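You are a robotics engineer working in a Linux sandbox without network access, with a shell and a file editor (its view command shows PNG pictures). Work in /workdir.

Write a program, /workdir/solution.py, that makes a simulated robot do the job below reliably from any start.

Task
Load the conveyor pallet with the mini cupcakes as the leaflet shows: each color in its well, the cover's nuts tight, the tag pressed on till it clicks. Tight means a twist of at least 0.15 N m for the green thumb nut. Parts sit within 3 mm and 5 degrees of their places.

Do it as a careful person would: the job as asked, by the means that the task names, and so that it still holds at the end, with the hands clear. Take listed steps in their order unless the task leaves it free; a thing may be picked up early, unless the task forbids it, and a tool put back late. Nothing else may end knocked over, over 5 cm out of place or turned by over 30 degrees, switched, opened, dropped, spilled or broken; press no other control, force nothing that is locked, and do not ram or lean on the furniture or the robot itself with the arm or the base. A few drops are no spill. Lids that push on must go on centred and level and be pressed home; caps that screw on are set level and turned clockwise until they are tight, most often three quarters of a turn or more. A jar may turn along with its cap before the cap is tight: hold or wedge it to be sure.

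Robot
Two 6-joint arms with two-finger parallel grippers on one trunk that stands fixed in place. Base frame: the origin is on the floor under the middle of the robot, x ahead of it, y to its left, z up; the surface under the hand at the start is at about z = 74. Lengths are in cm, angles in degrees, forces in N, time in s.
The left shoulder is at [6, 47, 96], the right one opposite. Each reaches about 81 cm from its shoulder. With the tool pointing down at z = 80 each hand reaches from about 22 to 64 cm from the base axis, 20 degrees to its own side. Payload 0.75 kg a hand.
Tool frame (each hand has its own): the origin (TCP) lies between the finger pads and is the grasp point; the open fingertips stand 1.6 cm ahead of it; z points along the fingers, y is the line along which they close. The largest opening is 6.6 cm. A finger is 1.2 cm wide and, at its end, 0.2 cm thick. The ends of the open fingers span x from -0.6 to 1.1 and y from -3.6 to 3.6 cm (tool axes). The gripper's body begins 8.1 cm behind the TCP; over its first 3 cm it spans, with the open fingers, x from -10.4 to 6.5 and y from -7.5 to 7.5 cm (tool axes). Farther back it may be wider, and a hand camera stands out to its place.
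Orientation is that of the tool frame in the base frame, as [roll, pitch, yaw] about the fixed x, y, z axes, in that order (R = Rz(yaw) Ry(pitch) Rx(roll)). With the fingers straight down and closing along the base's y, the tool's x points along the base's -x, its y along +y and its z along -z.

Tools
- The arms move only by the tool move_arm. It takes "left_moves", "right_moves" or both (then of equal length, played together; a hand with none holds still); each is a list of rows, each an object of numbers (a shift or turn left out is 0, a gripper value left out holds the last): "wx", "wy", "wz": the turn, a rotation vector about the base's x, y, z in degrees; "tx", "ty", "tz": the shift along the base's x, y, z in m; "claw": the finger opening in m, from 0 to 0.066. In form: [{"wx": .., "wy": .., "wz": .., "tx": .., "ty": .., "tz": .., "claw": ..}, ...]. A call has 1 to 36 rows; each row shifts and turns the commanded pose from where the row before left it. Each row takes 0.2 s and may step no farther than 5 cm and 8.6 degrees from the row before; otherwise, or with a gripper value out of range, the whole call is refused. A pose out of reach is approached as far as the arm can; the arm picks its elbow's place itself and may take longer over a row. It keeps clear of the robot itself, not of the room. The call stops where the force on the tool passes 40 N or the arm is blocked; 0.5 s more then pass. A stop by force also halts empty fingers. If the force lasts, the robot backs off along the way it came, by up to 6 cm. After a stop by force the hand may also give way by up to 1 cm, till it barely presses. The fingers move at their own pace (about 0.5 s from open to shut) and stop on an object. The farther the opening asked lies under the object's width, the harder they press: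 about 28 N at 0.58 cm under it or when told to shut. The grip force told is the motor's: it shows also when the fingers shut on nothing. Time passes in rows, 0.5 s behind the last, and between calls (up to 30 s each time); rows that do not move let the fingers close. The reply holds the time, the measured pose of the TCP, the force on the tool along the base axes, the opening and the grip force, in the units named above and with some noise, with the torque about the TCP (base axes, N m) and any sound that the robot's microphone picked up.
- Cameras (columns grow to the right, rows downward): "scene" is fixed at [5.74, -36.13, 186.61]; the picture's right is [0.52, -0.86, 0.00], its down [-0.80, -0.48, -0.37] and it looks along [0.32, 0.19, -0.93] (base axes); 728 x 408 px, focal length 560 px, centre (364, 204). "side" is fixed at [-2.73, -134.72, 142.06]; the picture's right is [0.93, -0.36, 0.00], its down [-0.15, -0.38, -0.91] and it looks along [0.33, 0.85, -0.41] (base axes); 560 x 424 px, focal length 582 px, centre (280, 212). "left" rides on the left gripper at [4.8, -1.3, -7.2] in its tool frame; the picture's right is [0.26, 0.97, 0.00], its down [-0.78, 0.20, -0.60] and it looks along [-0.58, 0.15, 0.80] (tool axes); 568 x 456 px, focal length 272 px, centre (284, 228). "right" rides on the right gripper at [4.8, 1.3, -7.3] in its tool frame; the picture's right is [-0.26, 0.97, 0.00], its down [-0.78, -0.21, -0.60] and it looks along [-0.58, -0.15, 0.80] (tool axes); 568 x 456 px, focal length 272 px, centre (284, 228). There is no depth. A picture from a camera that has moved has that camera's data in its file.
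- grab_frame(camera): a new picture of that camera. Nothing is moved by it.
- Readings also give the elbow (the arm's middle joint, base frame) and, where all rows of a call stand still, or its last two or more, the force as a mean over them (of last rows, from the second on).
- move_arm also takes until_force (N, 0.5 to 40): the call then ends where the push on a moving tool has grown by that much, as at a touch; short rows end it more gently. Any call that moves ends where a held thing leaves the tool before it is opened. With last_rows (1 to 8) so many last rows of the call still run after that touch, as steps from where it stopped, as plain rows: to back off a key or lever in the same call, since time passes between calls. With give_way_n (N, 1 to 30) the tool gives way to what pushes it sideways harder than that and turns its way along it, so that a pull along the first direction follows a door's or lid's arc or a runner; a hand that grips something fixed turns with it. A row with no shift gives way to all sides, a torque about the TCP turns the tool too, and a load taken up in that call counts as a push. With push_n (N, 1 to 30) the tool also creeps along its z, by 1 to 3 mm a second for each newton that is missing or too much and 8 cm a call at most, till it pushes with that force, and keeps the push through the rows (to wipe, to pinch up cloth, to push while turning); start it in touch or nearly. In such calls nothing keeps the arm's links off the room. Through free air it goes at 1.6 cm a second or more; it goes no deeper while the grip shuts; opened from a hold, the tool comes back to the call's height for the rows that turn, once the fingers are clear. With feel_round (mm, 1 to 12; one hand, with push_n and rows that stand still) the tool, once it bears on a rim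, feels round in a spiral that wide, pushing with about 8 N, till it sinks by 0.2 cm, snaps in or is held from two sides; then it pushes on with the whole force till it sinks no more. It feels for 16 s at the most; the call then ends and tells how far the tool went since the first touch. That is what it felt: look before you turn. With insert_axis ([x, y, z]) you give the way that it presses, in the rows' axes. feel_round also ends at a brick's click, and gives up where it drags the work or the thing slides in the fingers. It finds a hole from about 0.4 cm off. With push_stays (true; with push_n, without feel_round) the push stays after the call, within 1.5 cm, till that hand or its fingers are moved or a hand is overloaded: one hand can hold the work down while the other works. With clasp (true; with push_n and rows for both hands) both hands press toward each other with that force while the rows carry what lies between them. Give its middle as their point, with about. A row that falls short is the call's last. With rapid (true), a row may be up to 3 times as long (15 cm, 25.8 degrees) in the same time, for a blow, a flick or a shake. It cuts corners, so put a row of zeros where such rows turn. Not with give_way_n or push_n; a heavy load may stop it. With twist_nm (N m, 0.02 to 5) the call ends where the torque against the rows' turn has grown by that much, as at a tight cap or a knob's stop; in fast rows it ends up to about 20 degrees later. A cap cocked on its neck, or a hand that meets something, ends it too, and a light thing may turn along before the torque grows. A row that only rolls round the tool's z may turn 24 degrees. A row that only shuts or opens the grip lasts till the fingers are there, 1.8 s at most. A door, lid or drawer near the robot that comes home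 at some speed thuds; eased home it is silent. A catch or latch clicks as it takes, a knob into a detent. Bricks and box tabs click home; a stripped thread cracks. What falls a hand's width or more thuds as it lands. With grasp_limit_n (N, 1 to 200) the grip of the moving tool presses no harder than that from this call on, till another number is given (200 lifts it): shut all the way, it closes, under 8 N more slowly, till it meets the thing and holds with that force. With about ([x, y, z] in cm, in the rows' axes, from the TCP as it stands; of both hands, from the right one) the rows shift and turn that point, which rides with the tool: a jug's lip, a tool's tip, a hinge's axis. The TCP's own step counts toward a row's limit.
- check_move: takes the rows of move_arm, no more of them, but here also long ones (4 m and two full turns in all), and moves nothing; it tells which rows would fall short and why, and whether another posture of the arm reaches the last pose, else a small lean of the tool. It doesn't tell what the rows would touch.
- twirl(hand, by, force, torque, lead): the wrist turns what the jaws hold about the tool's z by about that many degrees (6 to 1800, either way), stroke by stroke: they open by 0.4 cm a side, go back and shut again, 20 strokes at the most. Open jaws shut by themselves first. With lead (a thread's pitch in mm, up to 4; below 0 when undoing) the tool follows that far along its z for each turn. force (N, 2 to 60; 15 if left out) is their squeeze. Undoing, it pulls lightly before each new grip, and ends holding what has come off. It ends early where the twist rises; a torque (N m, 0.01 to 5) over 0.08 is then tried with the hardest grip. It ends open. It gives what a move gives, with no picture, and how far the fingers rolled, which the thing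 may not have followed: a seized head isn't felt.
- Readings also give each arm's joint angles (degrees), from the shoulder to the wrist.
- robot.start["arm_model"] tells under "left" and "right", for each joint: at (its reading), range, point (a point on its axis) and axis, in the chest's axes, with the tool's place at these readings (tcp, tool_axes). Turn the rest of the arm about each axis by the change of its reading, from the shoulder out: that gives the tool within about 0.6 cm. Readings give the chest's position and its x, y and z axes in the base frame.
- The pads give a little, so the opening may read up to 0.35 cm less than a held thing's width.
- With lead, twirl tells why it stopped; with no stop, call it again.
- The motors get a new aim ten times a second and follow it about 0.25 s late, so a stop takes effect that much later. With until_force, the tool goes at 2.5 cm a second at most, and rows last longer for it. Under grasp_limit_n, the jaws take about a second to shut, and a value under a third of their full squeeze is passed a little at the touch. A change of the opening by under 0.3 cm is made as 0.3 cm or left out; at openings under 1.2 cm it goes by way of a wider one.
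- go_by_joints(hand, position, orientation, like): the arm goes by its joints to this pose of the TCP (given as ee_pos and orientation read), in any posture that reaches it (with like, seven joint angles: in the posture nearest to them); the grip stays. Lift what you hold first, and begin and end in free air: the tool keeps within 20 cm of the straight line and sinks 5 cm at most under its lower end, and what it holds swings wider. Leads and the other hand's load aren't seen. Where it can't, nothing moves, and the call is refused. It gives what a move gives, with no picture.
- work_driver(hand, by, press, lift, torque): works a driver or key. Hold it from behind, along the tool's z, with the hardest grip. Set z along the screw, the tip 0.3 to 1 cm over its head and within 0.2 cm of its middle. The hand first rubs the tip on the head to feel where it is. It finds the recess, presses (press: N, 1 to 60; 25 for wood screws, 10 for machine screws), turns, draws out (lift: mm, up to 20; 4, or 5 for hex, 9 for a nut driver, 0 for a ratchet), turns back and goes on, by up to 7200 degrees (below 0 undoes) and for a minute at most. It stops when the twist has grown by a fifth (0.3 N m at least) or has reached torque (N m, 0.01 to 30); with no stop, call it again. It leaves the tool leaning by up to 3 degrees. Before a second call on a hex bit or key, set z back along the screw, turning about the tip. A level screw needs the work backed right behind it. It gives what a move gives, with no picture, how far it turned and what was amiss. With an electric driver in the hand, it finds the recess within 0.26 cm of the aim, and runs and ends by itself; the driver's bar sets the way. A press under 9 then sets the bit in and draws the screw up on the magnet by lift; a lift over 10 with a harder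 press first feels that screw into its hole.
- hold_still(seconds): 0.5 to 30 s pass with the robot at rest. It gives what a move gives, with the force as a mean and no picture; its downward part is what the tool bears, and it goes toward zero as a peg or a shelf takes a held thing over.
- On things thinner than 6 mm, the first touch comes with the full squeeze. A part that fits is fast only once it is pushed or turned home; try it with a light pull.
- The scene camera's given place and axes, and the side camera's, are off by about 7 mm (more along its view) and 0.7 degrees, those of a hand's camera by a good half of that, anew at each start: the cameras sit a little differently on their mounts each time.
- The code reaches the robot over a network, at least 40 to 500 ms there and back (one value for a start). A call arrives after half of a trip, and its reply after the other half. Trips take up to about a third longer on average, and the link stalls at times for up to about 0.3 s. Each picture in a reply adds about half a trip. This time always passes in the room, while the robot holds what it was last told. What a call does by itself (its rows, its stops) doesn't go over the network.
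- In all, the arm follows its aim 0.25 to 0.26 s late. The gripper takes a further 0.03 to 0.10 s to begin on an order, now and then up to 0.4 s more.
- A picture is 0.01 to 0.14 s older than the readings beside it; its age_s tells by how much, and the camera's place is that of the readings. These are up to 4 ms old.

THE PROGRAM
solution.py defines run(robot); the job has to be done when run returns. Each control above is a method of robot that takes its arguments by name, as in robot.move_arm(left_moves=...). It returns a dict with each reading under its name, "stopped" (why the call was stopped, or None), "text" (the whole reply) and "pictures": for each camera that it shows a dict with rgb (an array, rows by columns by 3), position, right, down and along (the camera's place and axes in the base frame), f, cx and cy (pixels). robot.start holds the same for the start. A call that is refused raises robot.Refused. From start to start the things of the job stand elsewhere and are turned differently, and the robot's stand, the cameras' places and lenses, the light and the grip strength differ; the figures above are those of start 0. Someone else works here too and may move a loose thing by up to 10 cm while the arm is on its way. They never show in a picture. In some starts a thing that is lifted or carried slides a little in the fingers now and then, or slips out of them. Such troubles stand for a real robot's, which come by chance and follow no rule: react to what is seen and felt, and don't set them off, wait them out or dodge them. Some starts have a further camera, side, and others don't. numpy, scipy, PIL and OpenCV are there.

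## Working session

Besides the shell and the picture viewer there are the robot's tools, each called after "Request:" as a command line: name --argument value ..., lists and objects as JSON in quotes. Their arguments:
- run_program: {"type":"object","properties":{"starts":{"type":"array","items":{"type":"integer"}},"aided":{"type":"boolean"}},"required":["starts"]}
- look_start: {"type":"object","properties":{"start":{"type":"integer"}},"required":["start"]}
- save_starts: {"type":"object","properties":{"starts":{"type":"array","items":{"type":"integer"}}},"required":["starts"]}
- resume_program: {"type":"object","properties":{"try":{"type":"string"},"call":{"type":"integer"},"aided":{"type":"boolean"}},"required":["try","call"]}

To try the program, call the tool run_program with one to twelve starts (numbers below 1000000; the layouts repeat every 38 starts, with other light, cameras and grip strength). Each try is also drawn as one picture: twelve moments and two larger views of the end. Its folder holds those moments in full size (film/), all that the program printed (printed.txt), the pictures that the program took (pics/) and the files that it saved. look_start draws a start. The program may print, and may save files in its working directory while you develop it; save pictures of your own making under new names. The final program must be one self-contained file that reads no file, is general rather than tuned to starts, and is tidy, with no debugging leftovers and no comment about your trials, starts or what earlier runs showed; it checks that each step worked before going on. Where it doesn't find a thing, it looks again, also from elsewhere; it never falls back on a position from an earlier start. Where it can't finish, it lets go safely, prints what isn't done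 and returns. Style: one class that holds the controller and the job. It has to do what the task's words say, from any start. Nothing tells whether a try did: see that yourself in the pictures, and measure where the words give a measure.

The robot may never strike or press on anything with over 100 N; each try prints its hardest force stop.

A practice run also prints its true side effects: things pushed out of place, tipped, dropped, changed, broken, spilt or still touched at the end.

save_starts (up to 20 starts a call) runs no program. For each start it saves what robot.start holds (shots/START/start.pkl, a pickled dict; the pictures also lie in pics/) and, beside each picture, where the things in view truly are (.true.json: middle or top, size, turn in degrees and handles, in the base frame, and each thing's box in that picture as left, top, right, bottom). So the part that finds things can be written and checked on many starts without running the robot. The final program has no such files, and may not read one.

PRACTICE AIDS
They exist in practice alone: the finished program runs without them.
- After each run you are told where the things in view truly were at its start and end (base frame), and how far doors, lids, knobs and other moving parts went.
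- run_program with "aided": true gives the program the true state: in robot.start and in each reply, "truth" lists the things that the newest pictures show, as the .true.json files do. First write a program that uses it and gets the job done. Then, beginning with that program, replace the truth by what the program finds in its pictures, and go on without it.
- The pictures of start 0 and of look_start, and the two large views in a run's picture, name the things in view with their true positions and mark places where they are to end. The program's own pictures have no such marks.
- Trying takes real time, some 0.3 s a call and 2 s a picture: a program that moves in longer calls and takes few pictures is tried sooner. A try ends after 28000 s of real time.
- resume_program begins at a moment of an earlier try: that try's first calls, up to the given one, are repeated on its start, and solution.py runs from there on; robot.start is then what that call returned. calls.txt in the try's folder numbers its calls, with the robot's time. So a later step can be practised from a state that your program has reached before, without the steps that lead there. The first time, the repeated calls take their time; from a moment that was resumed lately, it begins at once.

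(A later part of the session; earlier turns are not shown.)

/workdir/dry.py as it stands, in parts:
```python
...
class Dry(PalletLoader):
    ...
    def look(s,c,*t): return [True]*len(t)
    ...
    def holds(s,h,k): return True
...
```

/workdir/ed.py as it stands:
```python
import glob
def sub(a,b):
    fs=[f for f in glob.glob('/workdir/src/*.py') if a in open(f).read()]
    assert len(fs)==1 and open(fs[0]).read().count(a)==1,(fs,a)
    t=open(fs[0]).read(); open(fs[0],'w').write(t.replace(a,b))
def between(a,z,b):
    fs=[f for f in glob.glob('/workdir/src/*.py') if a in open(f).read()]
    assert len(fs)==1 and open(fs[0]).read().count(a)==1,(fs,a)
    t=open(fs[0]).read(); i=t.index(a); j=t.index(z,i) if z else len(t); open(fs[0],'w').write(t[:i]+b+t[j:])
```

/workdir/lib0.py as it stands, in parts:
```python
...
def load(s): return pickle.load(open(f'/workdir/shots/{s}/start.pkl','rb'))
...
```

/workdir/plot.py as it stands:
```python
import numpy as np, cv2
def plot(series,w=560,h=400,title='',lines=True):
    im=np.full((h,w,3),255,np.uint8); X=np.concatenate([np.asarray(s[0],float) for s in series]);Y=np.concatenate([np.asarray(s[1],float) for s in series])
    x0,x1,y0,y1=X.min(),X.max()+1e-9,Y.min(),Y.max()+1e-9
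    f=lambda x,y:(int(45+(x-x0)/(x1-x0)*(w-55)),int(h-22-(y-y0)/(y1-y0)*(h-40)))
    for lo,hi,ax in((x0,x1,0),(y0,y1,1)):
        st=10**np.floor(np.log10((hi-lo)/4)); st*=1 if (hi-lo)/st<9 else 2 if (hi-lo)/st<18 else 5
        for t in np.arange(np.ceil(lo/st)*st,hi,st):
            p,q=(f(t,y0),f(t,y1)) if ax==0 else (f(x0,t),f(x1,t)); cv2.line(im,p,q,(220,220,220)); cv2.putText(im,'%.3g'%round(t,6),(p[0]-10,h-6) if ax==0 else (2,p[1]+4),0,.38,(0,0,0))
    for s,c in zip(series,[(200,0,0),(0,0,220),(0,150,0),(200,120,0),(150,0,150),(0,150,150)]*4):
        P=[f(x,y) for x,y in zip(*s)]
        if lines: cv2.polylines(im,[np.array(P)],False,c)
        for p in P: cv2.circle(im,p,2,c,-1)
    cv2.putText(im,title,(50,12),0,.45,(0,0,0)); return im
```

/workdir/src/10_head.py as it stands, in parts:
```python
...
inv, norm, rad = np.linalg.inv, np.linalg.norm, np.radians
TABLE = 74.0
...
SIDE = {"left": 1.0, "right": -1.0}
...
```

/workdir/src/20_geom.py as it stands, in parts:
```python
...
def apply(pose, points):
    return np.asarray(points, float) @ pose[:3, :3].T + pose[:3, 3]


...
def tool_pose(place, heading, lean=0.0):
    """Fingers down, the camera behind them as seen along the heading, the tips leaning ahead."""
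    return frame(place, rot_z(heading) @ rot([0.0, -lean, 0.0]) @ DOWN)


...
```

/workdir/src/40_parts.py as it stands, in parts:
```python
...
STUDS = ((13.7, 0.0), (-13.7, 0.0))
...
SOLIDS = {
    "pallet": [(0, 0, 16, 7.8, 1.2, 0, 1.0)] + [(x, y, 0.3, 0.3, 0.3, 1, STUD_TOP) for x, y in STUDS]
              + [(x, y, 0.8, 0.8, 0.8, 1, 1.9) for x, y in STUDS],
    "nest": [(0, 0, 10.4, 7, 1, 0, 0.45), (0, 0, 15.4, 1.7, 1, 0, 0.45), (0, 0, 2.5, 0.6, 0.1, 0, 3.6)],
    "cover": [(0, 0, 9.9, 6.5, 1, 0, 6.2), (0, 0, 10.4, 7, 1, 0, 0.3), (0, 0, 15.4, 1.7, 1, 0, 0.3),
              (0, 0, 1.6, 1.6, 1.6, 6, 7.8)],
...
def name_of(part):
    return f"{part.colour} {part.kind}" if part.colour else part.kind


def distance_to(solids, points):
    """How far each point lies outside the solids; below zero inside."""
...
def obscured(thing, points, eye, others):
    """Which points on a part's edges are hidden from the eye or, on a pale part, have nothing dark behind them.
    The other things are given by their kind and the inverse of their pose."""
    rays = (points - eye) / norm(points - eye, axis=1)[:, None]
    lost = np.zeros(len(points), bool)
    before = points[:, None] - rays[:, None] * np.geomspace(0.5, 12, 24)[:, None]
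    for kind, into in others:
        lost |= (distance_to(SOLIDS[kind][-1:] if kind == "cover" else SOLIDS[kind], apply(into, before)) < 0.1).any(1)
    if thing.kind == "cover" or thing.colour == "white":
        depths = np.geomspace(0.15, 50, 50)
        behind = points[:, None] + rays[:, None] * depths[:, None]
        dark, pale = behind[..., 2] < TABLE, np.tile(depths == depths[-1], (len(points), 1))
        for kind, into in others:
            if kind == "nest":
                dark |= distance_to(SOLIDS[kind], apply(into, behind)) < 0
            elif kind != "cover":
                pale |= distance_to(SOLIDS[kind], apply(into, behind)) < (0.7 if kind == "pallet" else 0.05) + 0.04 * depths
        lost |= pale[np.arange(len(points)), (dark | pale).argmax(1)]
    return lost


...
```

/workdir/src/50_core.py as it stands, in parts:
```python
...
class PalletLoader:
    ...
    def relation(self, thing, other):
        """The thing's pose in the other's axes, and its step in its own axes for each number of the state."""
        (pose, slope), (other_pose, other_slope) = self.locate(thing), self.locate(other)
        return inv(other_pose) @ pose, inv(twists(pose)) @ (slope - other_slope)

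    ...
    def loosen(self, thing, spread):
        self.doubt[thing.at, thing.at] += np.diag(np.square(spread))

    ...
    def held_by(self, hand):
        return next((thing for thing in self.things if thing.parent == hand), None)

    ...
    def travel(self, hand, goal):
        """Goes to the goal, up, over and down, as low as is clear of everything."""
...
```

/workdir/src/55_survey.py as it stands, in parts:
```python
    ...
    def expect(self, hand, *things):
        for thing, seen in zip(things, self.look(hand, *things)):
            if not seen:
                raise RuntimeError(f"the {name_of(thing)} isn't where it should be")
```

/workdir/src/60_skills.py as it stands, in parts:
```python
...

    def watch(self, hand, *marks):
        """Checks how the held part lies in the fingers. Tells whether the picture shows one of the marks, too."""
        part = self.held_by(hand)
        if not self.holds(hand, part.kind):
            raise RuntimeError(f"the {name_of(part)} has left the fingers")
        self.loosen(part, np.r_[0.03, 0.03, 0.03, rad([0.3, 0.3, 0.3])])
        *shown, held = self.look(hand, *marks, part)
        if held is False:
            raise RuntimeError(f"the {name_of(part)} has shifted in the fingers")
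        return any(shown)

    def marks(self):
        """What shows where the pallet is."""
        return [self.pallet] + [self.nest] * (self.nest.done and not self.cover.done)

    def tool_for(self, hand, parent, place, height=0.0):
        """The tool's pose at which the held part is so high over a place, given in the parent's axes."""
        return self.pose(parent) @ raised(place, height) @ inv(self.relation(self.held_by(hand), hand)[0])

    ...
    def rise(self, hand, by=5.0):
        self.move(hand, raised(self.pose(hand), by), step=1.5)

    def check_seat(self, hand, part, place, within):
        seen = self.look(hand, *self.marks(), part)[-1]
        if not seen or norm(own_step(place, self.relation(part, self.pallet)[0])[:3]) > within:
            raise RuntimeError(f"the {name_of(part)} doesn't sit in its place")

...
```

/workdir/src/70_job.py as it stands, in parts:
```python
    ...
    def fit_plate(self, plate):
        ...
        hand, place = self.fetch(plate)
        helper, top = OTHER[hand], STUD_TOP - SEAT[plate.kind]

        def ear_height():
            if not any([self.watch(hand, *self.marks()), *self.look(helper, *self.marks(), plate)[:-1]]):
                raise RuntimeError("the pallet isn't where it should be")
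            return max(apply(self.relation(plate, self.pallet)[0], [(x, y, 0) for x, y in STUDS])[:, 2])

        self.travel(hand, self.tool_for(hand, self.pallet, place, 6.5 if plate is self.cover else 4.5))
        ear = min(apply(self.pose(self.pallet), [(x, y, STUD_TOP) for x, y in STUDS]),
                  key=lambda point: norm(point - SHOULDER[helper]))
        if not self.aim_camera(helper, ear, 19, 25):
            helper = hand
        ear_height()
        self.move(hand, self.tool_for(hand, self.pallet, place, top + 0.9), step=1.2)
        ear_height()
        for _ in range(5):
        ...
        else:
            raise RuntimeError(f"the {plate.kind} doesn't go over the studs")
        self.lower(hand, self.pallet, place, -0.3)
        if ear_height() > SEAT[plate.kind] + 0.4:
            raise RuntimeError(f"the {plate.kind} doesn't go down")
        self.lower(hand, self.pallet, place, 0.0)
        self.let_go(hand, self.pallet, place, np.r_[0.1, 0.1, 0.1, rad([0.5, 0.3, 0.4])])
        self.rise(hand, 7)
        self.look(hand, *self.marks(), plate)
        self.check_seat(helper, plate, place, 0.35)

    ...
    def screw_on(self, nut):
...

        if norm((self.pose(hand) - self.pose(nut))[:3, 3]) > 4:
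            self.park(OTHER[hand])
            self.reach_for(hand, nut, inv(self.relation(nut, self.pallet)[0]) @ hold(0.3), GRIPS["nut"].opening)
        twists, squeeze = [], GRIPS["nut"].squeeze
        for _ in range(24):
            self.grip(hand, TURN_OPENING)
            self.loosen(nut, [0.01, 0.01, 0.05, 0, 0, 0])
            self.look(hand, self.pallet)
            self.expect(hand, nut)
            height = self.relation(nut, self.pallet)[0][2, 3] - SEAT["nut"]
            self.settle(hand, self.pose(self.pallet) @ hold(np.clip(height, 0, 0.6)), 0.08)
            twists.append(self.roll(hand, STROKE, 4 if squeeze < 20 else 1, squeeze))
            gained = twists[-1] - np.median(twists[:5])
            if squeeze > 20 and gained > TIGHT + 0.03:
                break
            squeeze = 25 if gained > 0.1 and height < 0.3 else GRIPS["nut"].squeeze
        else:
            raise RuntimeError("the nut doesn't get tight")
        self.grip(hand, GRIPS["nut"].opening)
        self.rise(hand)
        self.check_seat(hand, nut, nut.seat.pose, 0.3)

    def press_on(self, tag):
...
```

View /workdir/a.png

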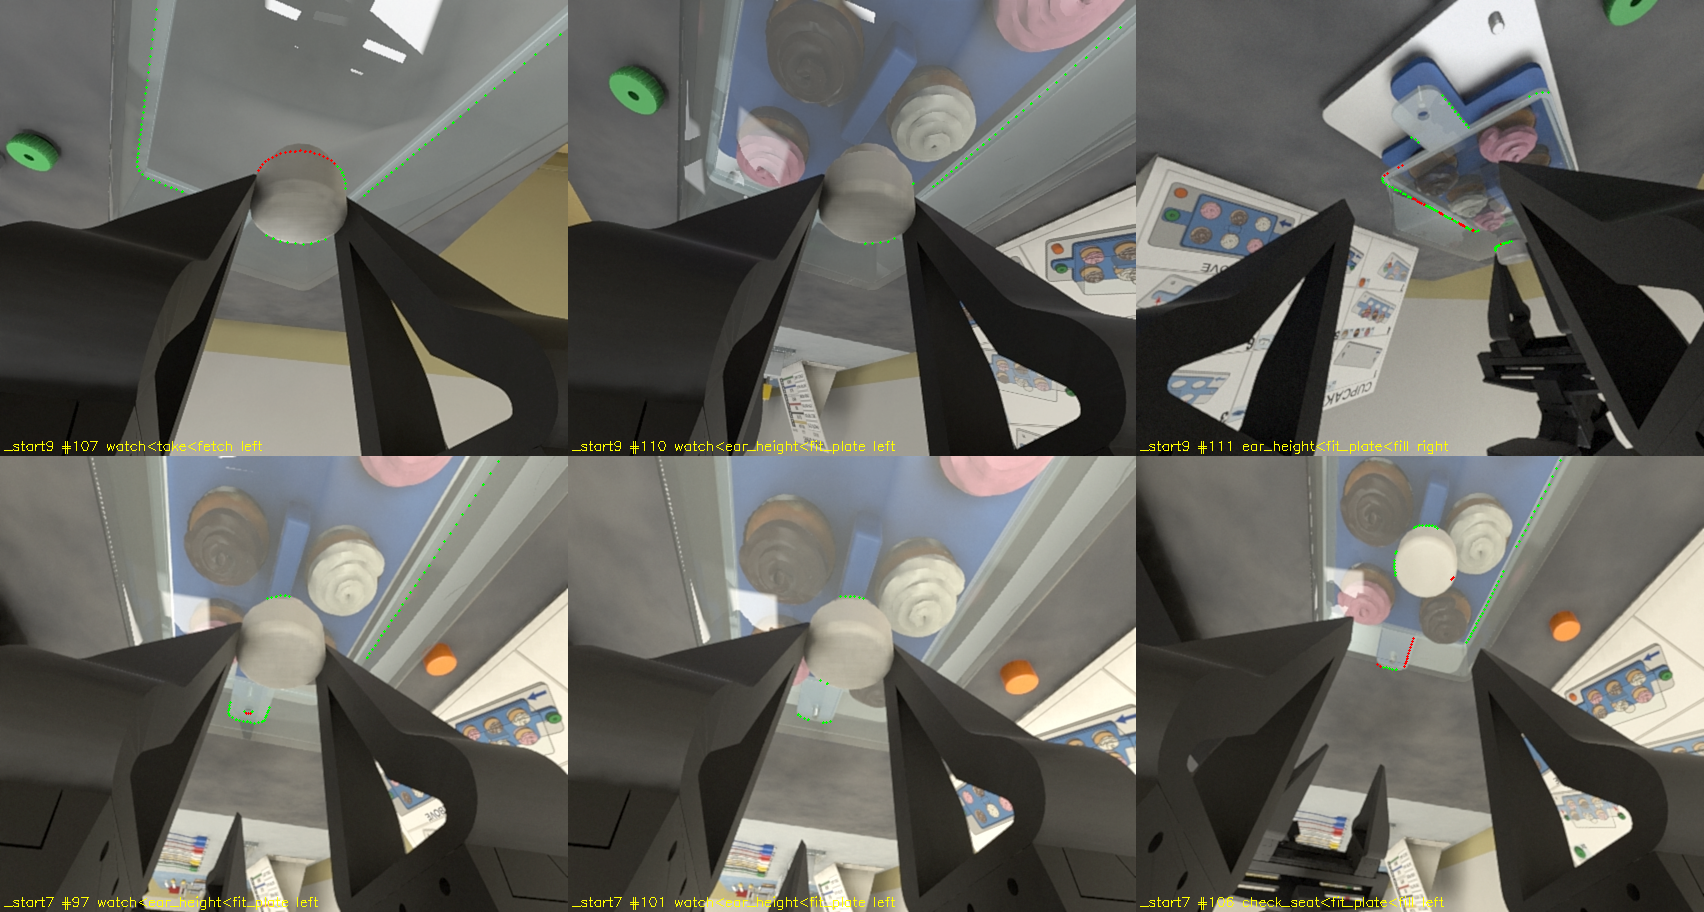

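```bash
cd /workdir && python3 - <<'E'
from ed import *
between('''        dark, pale = behind''','''        lost |= pale[np''','''        dark, pale = behind[..., 2] < TABLE, np.tile(depths == depths[-1], (len(points), 1))
        for kind, into in others:
            if kind == "nest":
                dark |= distance_to(SOLIDS[kind], apply(into, behind)) < 0
            elif kind == "pallet":
                pale |= distance_to(SOLIDS[kind][:1], apply(into, behind)) < 0.5 + 0.04 * depths
            elif kind != "cover":
                pale |= distance_to(SOLIDS[kind], apply(into, behind)) < 0.05 + 0.04 * depths
''')
between('''    def watch(self, hand, *marks):''','''    def marks(self)''','''    def check_hold(self, hand):
        part = self.held_by(hand)
        if not self.holds(hand, part.kind):
            raise RuntimeError(f"the {name_of(part)} has left the fingers")
        self.loosen(part, np.r_[0.03, 0.03, 0.03, rad([0.3, 0.3, 0.3])])
        return part

    def watch(self, hand, *marks):
        """Checks how the held part lies in the fingers. Tells whether the picture shows one of the marks, too."""
        part = self.check_hold(hand)
        *shown, held = self.look(hand, *marks, part)
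        if held is False:
            raise RuntimeError(f"the {name_of(part)} has shifted in the fingers")
        return any(shown)

''')
between('''        def ear_height():''','''        self.travel(hand, self.tool_for(hand, self.pallet, place, 6.5''','''        def ear_height():
            """How high the higher ear is; inf if that isn't seen. From right above, the clear cover shows badly."""
            self.check_hold(hand)
            own = self.look(hand, *self.marks(), *[plate] * (plate is self.nest))
            *shown, seen = self.look(helper, *self.marks(), plate)
            if not any(shown + own[:len(shown)]):
                raise RuntimeError("the pallet isn't where it should be")
            ears = apply(self.relation(plate, self.pallet)[0], [(x, y, 0) for x, y in STUDS])
            return np.inf if seen is False else ears[:, 2].max()

''')
sub('''        self.look(hand, *self.marks(), plate)
        self.check_seat(helper''','''        self.check_seat(helper''')
sub('''            self.look(hand, self.pallet)
            self.expect(hand, nut)
''','''            if not self.look(hand, self.pallet, nut)[1]:
                raise RuntimeError("the nut isn't on its stud")
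''')
sub('''        self.rise(hand)
        self.check_seat(hand, nut, nut.seat.pose, 0.3)''','''        self.rise(hand)
        self.loosen(nut, [0.03, 0.03, 0.15, 0, 0, 0])
        self.check_seat(hand, nut, nut.seat.pose, 0.35)''')
E
cat dry.py dall.sh; python3 refit.py a.png 3 cover 021_start9:109,111 021_start7:96,98,100,102,104,105
```

```text
"""kinematic dry run of the planner"""
from d1 import *
from lib0 import load
import time,traceback
class Rob:
    class Refused(Exception): pass
class Dry(PalletLoader):
    def __init__(s,n,L=None):
        r=Rob(); r.start=load(n); super().__init__(r); s.reply=dict(r.start); s.ev=[]; s.L=L or layout(n); s.ims=[]; s.n=n; s.worst=9; s.tw=0; s.dist=0
        if not any(k=='leaflet' for k,c,p in s.L):
            P=[p for k,c,p in s.L if k=='pallet'][0]; far=max([P[0,3]+13]+[p[0,3]+4 for k,c,p in s.L if c and abs(p[1,3]-P[1,3])<24])
            s.L.append(('leaflet',None,pickle.load(open('leaflets.pkl','rb'))[n]))
    def search(s,c,parts):
        L=list(s.L)
        for p in parts:
            if p.base is None:
                i=next(i for i,e in enumerate(L) if e[0]==p.kind and e[1]==p.colour); p.base=L.pop(i)[2]
        return []
    def look(s,c,*t): return [True]*len(t)
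    def resume_control(s,h): pass
    def holds(s,h,k): return True
    def grip(s,h,w,**o):
        t=o and min(s.things,key=lambda t:norm((s.pose(t)-s.pose(h))[:2,3])); s.reply[h+'_grip_width']=GRIPS[t.kind].width if t and t.kind in GRIPS else w
    def follow(s,paths,free=False,**o):
        for h,ps in paths.items():
            for p in ps:
                j=np.degrees(inverse(h,p))
                if norm(wrist_of(p)-SHOULDER[h])>60.3 or abs(j[5])>172 or j[4]<5 or j[4]>125 or abs(j[3])>110: s.ev.append('UNREACH %s %s'%(h,j.round())); break
            if len(paths)==1:
                held=s.held_by(h); g=gaps(ps,hand_points(s.opening(h)),[o for o in s.obstacles() if norm((o[1]-ps[-1])[:2,3])>1.5 and norm((o[1]-ps[0])[:2,3])>1.5 and not(o[0]=='pallet' and s.opening(h)<2.5)]).min()
                if g<0: s.ev.append('HIT %s %.1f %s'%(h,g,[f.name for f in traceback.extract_stack()[-4:-1]]))
            s.arms[h].joints=inverse(h,ps[-1]); s.arms[h].parked=False
            if s.arms[h].push>15: s.clicked=True
        o=[apply(s.pose(h),hand_points(4)) for h in HANDS]; d=norm(o[0][:,None]-o[1],axis=2).min()
        if d<4: s.ev.append('HANDS %.1f'%d)
        return s.reply
    def roll(s,h,d,n,q):
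        nut=min(s.things,key=lambda t:norm((s.pose(t)-s.pose(h))[:2,3])); nut.base[2,3]=max(3,nut.base[2,3]-.1); return .4 if nut.base[2,3]<3.01 else .1
    def take(s,p,plan):
        s.ev.append('%s%s:%s%d(%.1f)'%((p.colour or p.kind)[:2],'' if s.fin else '*',plan.hand[0].upper(),round(np.degrees(np.arccos(-plan.hold[2,2]))),plan.cost)); super().take(p,plan)
    fin=True
    def put_aside(s,*a):
        s.fin=False; r=super().put_aside(*a); s.fin=True; return r
    def snap(s): s.ims.append(draw([(t.kind,t.colour,s.pose(t)) for t in s.things],str(s.n)))
    def slide(s,sh,ho):
        s.ev.append('SLIDE%s%s'%(sh[:2],[int(round(np.degrees(np.arccos(-p[2,2])))) for p in ho.values()])); super().slide(sh,ho); s.snap()
if __name__=='__main__':
    ims=[]
    for n in map(int,sys.argv[1:] or range(38)):
        t0=time.time(); d=Dry(n)
        import io,contextlib; f=io.StringIO()
        with contextlib.redirect_stdout(f): d.work()
        print(n,'%.0fs'%(time.time()-t0),' '.join(d.ev),'' if f.getvalue()=='The pallet is loaded.\n' else '\n    '+f.getvalue().replace('\n',' | ')[:300],flush=True); ims+=d.ims[:1]
    if ims: sheet(ims,5,'v/dry%s.png'%(sys.argv[1:] or [''])[0])
(python3 dry.py $(seq 0 18) > v/d0.txt &  python3 dry.py $(seq 19 37) > v/d1.txt; wait); cat v/d0.txt v/d1.txt | sed -E 's/\([0-5]\.[0-9]\)//g' | cut -c1-230
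021_start9: 109 right p0.94 l149 s4 [-0.19 -0.04 -0.17 -0.21 -0.54  0.5 ] 0.3s
021_start9: 111 right p0.84 l310 s4 [-0.02  0.21 -0.16  0.34  0.45 -0.12] 0.3s
021_start7: 96 right p0.91 l155 s1 [ 0.09  0.06 -0.03  0.06  0.14  0.54] 0.3s
021_start7: 98 right p0.83 l271 s0 [ 0.04 -0.01 -0.02  0.25 -0.28 -0.02] 0.3s
021_start7: 100 right p0.85 l293 s1 [ 0.06 -0.04 -0.01  0.28 -0.41 -0.01] 0.3s
021_start7: 102 right p0.93 l283 s1 [-0.05  0.03 -0.14  0.12 -0.18 -0.15] 0.3s
021_start7: 104 right p0.91 l350 s4 [ 0.06  0.19 -0.23  0.16  0.17 -0.05] 0.3s
021_start7: 105 right p0.90 l350 s0 [ 0.   -0.01 -0.07 -0.21 -0.17  0.02] 0.3s
```

```bash
cd /workdir && sed -i 's/sed -E/sed -E/' dall.sh && time bash dall.sh
```

```text
0 17s gr*:L6 SLIDE[-3.  9.][12, 0] ne:R0 pi:R18 wh:R6 br:R0 wh:L0 br:R6 pi:R0 co:L18 gr:R0 gr*:L24(6.0) gr:L0 or:R6 
1 227s gr*:L0 SLIDE[-3.   7.5][6, 0] ne:R0 pi:R6 br:R0 pi*:R12 pi*:R24(8.9) br*:R18 br*:R12 br*:R0 br*:R0 br*:R0 br*:R0 br*:R0 br*:R0 br*:R0 br*:R0 br*:R0 br*:R0 br*:R0 
    At 0 s: no hand can bring the white cupcake to its place | At 0 s: no hand can bring the white cupcake to its place | At 0 s: no hand can bring the white cupcake to its place | At 0 s: no hand can bring the white cupcake to it
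2 14s SLIDE[-7.5  3. ][12, 0] ne:R6 wh:L6 br:L0 pi:R0 pi:L18 br:R18 wh:R0 co:L18 gr:L0 gr*:L12 gr:R0 or*:R0 or:L12 
3 19s br*:L0 br*:R0 SLIDE[-10.5  -1.5][0, 6] ne:R6 wh:R12 pi:L6 br:R0 br:L0 wh:L0 pi:R0 co:L12 gr:L0 gr*:L0 gr:R0 or:R6 
4 27s br*:L0 wh*:R0 pi*:R0 SLIDE[-7.5 -7.5][0, 0] ne:R0 br:R6 wh:R6 pi:L0 pi:R0 wh:L0 br:L6 co:L6 gr:L0 gr*:L0 gr:R0 or*:R35(7.1) or:R6 
5 27s wh*:L0 br*:R0 pi*:R6 gr*:L0 gr*:R0 SLIDE[-13.5  10.5][24, 0] ne:R0 wh:L24 pi:R6 br:R0 wh:L0 br:R6 pi:R0 co:L12 gr:R0 gr:L0 or:R6 
6 17s br*:L0 wh*:R0 SLIDE[-10.5   0. ][12, 0] ne:R0 pi:L24 wh:R6 br:R0 br:L6 wh:L0 pi:R0 co:L18 gr:L0 gr*:L0 gr:R0 or:R6 
7 18s br*:L0 SLIDE[-3.  6.][0, 0] ne:R0 wh:R0 pi:L0 br:R0 wh:L0 br:L0 pi:R0 co:L6 gr:L0 gr*:L6(8.5) gr:R0 or:R12 
8 20s br*:L0 br*:R0 wh*:R0 SLIDE[-9.   1.5][6, 0] ne:R0 pi:R18 wh:R6 br:R0 br:L6 wh:L0 pi:R0 co:L12 gr:L0 gr:R0 or:R18 
9 20s br*:R0 wh*:R0 SLIDE[-9.  3.][6, 0] ne:R0 pi:R12 br:R0 wh:R0 wh:L0 br:R6 pi:R0 co:L18 gr:R0 gr:L0 or:R6 
10 17s gr*:L0 SLIDE[-1.5  4.5][0, 0] ne:R0 pi:R18 wh:R6 br:R0 br:R6 wh:L0 pi:R0 co:L18 gr:R0(7.2) gr:L0 or:R6 
11 22s br*:L0 wh*:R0 gr*:R35(8.7) SLIDE[-10.5  -1.5][0, 0] ne:R6 pi:L18 wh:L0 br:R0 pi:R0 wh:L0 br:L6 co:L0 gr:R0 gr:L0 or:R6 
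12 21s br*:L0 br*:R0 or*:R0 SLIDE[-9.   1.5][6, 0] ne:R0 pi:R18 wh:R6 br:R0 br:L6 wh:L0 pi:R0 co:L12 gr:L0 gr*:L18 gr:R0 or:R6 
13 20s br*:R0 br*:R0 pi*:R0 gr*:R0 SLIDE[-12.   3.][24, 0] ne:R0 wh:R18 pi:R6 br:R0 wh:L12 br:R6 pi:R0 co:L30 gr:R0 gr:L0 or:R6 
14 20s wh*:R0 br*:R0 pi*:R0 SLIDE[-12.   3.][24, 0] ne:R0 pi:R6 br:R0 wh:R0 wh:R0 br:R6 pi:R0 co:L24 gr*:L24 gr:L0 gr*:L0 gr:R0 or:R6 
15 16s wh*:R0 gr*:L0 gr*:R35(8.2) SLIDE[-4.5  3. ][6, 0] ne:R0 pi:R18 wh:R6 br:R0 wh:L0 br:R6 pi:R0 co:L24 gr:L0 gr:R0 or:R18 
16 18s br*:R0 wh*:R0 pi*:R0 or*:L6 SLIDE[-9.   4.5][12, 0] ne:R6 pi:L6 wh:R6 br:R0 br:L6 wh:L0 pi:R0 co:L18 gr*:L24 gr:R0 gr*:L12 gr:L0 or:R6 
17 17s gr*:L6 SLIDE[-3.  10.5][12, 0] ne:R0 pi:R18 wh:R6 br:R0 wh:L0 br:R6 pi:R0 co:L18 gr:L0(6.5) gr*:L18(6.7) gr:R0 or:R6 
18 18s gr*:L0 gr*:R0 SLIDE[-6.  9.][24, 0] ne:R6 pi:R24 wh:R12 br:R0 wh:L0 br:R6 pi:R0 co:L24 gr:L0 gr:R0 or:R6 
19 16s br*:L0 SLIDE[-9.   1.5][0, 0] ne:R0 pi:R18 wh:R6 br:R0 br:L0 wh:L0 pi:R0 co:L6 gr:R0(6.1) gr:L0 or:R6 
20 14s gr*:R30(7.3) SLIDE[-3.   1.5][0, 0] ne:R0 br:R12 pi:R12 wh:R0 wh:L0 br:R6 pi:R0 co:L24 gr:R0 gr*:L18 gr:L0 or:R6 
21 34s br*:R6 or*:R0 SLIDE[-12.   -4.5][0, 0] ne:R0 pi:L6 br:R0 wh:R0 wh:L0 br:L0 pi:R6 co:L6 gr:L0 gr*:L6(6.5) gr*:R6(10.0) gr*:R6(10.0) gr*:R6(10.0) gr*:R6(10.0) gr*:R6(10.0) gr*:R6(10.0) gr*:R6(10.0) gr*:R6(10.0) gr*:R6(10.0) g
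    At 0 s: no hand can bring the green nut to its place | At 0 s: no hand can bring the green nut to its place | At 0 s: no hand can bring the green nut to its place | At 0 s: no hand can bring the green nut to its place | At 0 s
22 21s br*:L0 wh*:R0 pi*:R0 SLIDE[-7.5  1.5][12, 0] ne:R6 pi:L18 wh:R12 br:R0 br:R6 wh:L0 pi:R0 co:L18 gr:L0 gr*:L0 gr:R0 or:R6 
23 17s wh*:L0 gr*:L0 SLIDE[-6.  3.][12, 0] ne:R0 pi:R18 wh:R6 br:R0 wh:L0 br:R6 pi:R0 co:L24 gr:L0 gr*:L24 gr:R0 or:R6 
24 16s SLIDE[-1.5 -1.5][0, 0] ne:R0 pi:R18 wh:R6 br:R0 wh:L0 br:R6 pi:R0 co:L24 gr:L0 gr*:L0 gr:R0 or:R6 
25 16s pi*:R0 SLIDE[-3.  -1.5][0, 0] ne:R6 pi:L24 wh:R18 br:R0 br:R12 pi:R0 wh:L0 co:L24 gr:R0 gr:L0 or:R6 
26 19s gr*:R39(8.8) SLIDE[-1.5  3. ][0, 0] ne:R0 pi:R18 wh:R6 br:R0 wh:L0 br:R6 pi:R0 co:L24 gr:L0 gr:R0 or:R6 
27 18s br*:L0 wh*:L0 pi*:L18 SLIDE[-9.  0.][0, 0] ne:R12 br:L24 wh:L12 pi:L0 wh:L0 br:L0 pi:R0 co:L6 gr*:L24(6.6) gr:R0 gr:L0 or*:L35(7.4) or:R6 
28 19s br*:R0 br*:R0 SLIDE[-12.    1.5][12, 0] ne:R0 pi:R0 br:R0 wh:R0 wh:L0 br:R0 pi:R0 co:L24 gr:L0 gr*:L6 gr:R0 or:R6 
29 19s wh*:L0 gr*:L39(14.1) SLIDE[-1.5  4.5][6, 0] ne:R0 pi:R18 wh:R6 br:R0 wh:L0 br:R6 pi:R0 co:L24 gr:R0 gr:L0 or:R12 
30 22s br*:R0 br*:R0 pi*:R0 SLIDE[-9.   4.5][18, 0] ne:R0 pi:R12 wh:R0 br:R0 wh:L0 br:R6 pi:R0 co:L18 gr:L0 gr*:L12 gr:R0 or*:R24 or:R6 
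31 42s br*:R0 pi*:R0 or*:R0 SLIDE[-7.5 -6. ][42, 0] ne:R0 br:R0 pi:R0 wh:R0 pi:R0 wh*:L18 wh:R0 br:R30(6.8) gr*:L39(8.7) gr*:L0 gr*:L0 gr*:L0 gr*:L0 gr*:L0 gr*:L0 gr*:L0 gr*:L0 gr*:L0 gr*:L0 gr*:L0 gr*:L0 gr*:L0 gr*:L0 
    At 0 s: no hand can bring the cover to its place | At 0 s: no hand can bring the cover to its place | At 0 s: no hand can bring the cover to its place | At 0 s: no hand can bring the cover to its place | At 0 s: no hand can br
32 24s wh*:L6 br*:R0 pi*:R0 gr*:L6 gr*:R0 SLIDE[-10.5   4.5][12, 0] ne:R0 pi:R24 wh:L24 br:R0 wh:L0 br:R6 pi:R0 co:L12 gr:R0 gr:L0 or:R6 
33 18s br*:R12 br*:L6 wh*:R6 pi*:R0 SLIDE[-10.5   0. ][12, 6] ne:R6 pi:R24 wh:R12 br:R0 br:L18 wh:L0 pi:R0 co:L24 gr:L0 gr*:L30(6.5) gr:R0 or:R6 
34 23s br*:L0 br*:R6 wh*:R0 pi*:R0 pi*:R0 SLIDE[-13.5  -1.5][18, 12] ne:R6 pi:R24 wh:R12 br:R0 br:L18 wh:L0 pi:R0 co:L24 gr:L0 gr*:L18 gr:R0 or:R6 
35 24s wh*:R30 br*:R0 br*:R0 wh*:R0 gr*:R0 SLIDE[-10.5   9. ][30, 0] ne:R6 pi:R24 wh:R12 br:R0 wh:R12 br:R6 pi:R0 co:L24 gr:R0 gr:L0 or:R6 
36 18s pi*:R0 gr*:L24(7.3) SLIDE[-3. -9.][0, 0] ne:R0 br:R6 wh:R6 pi:L6 br:L6 wh:L0 pi:R0 co:L12 gr:R0 gr:L0 or:R6 
37 19s gr*:L0 gr*:L0 SLIDE[-3.  9.][12, 0] ne:R0 pi:R18 wh:R6 br:R0 wh:L0 br:R6 pi:R0 co:L18 gr:R0 gr:L0 or:R18 
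real	9m35.199s
user	16m30.955s
sys	0m1.981s
```

```bash
cd /workdir && python3 - <<'E'
from tools import *
from scipy.optimize import least_squares
D=[d for d in pickle.load(open('runs/023_start10/body.pkl','rb')) if 'body' in d[6] and d[1] in (0,-12)]
Ps=np.array([tool_pose([d[5]+.25,0,d[2]],rad(d[4]),rad(d[3])) for d in D]); sg=np.array([SIDE[d[0]] for d in D])
def dist(q):
    X0,Z0,m,a,b,h,cx,cy,cz,a2=q; out=[]
    for P,s in zip(Ps,sg):
        p=apply(P,[(x,y,-h) for x in (a,-a2) for y in (b,-b)]+[(cx,cy*s,-cz)])
        out.append(norm(np.maximum(p[:,::2]-(X0,Z0),0),axis=1).min()-m)
    return np.array(out)
best=None
r_=np.random.default_rng(0)
for k in range(25):
    q0=np.array([14,80,4,2.5,7.5,7.5,6.5,-1,7,2.5])+r_.normal(0,1,10)
    r=least_squares(lambda q:np.r_[dist(q),.02*(q-q0)],q0)
    if best is None or r.cost<best.cost: best=r
e=dist(best.x); print(best.x,e.std(),e.min(),e.max())
for d,x in zip(D,e):
    if abs(x)>.35: print(d[0],d[2:6],round(x,1))
E
```

```text
[17.81 85.25  0.    2.6   8.3   4.25  7.39 -1.53  6.08  2.97] 0.00011177789123750967 -6.214749874406815e-05 0.0008624753020547895
```

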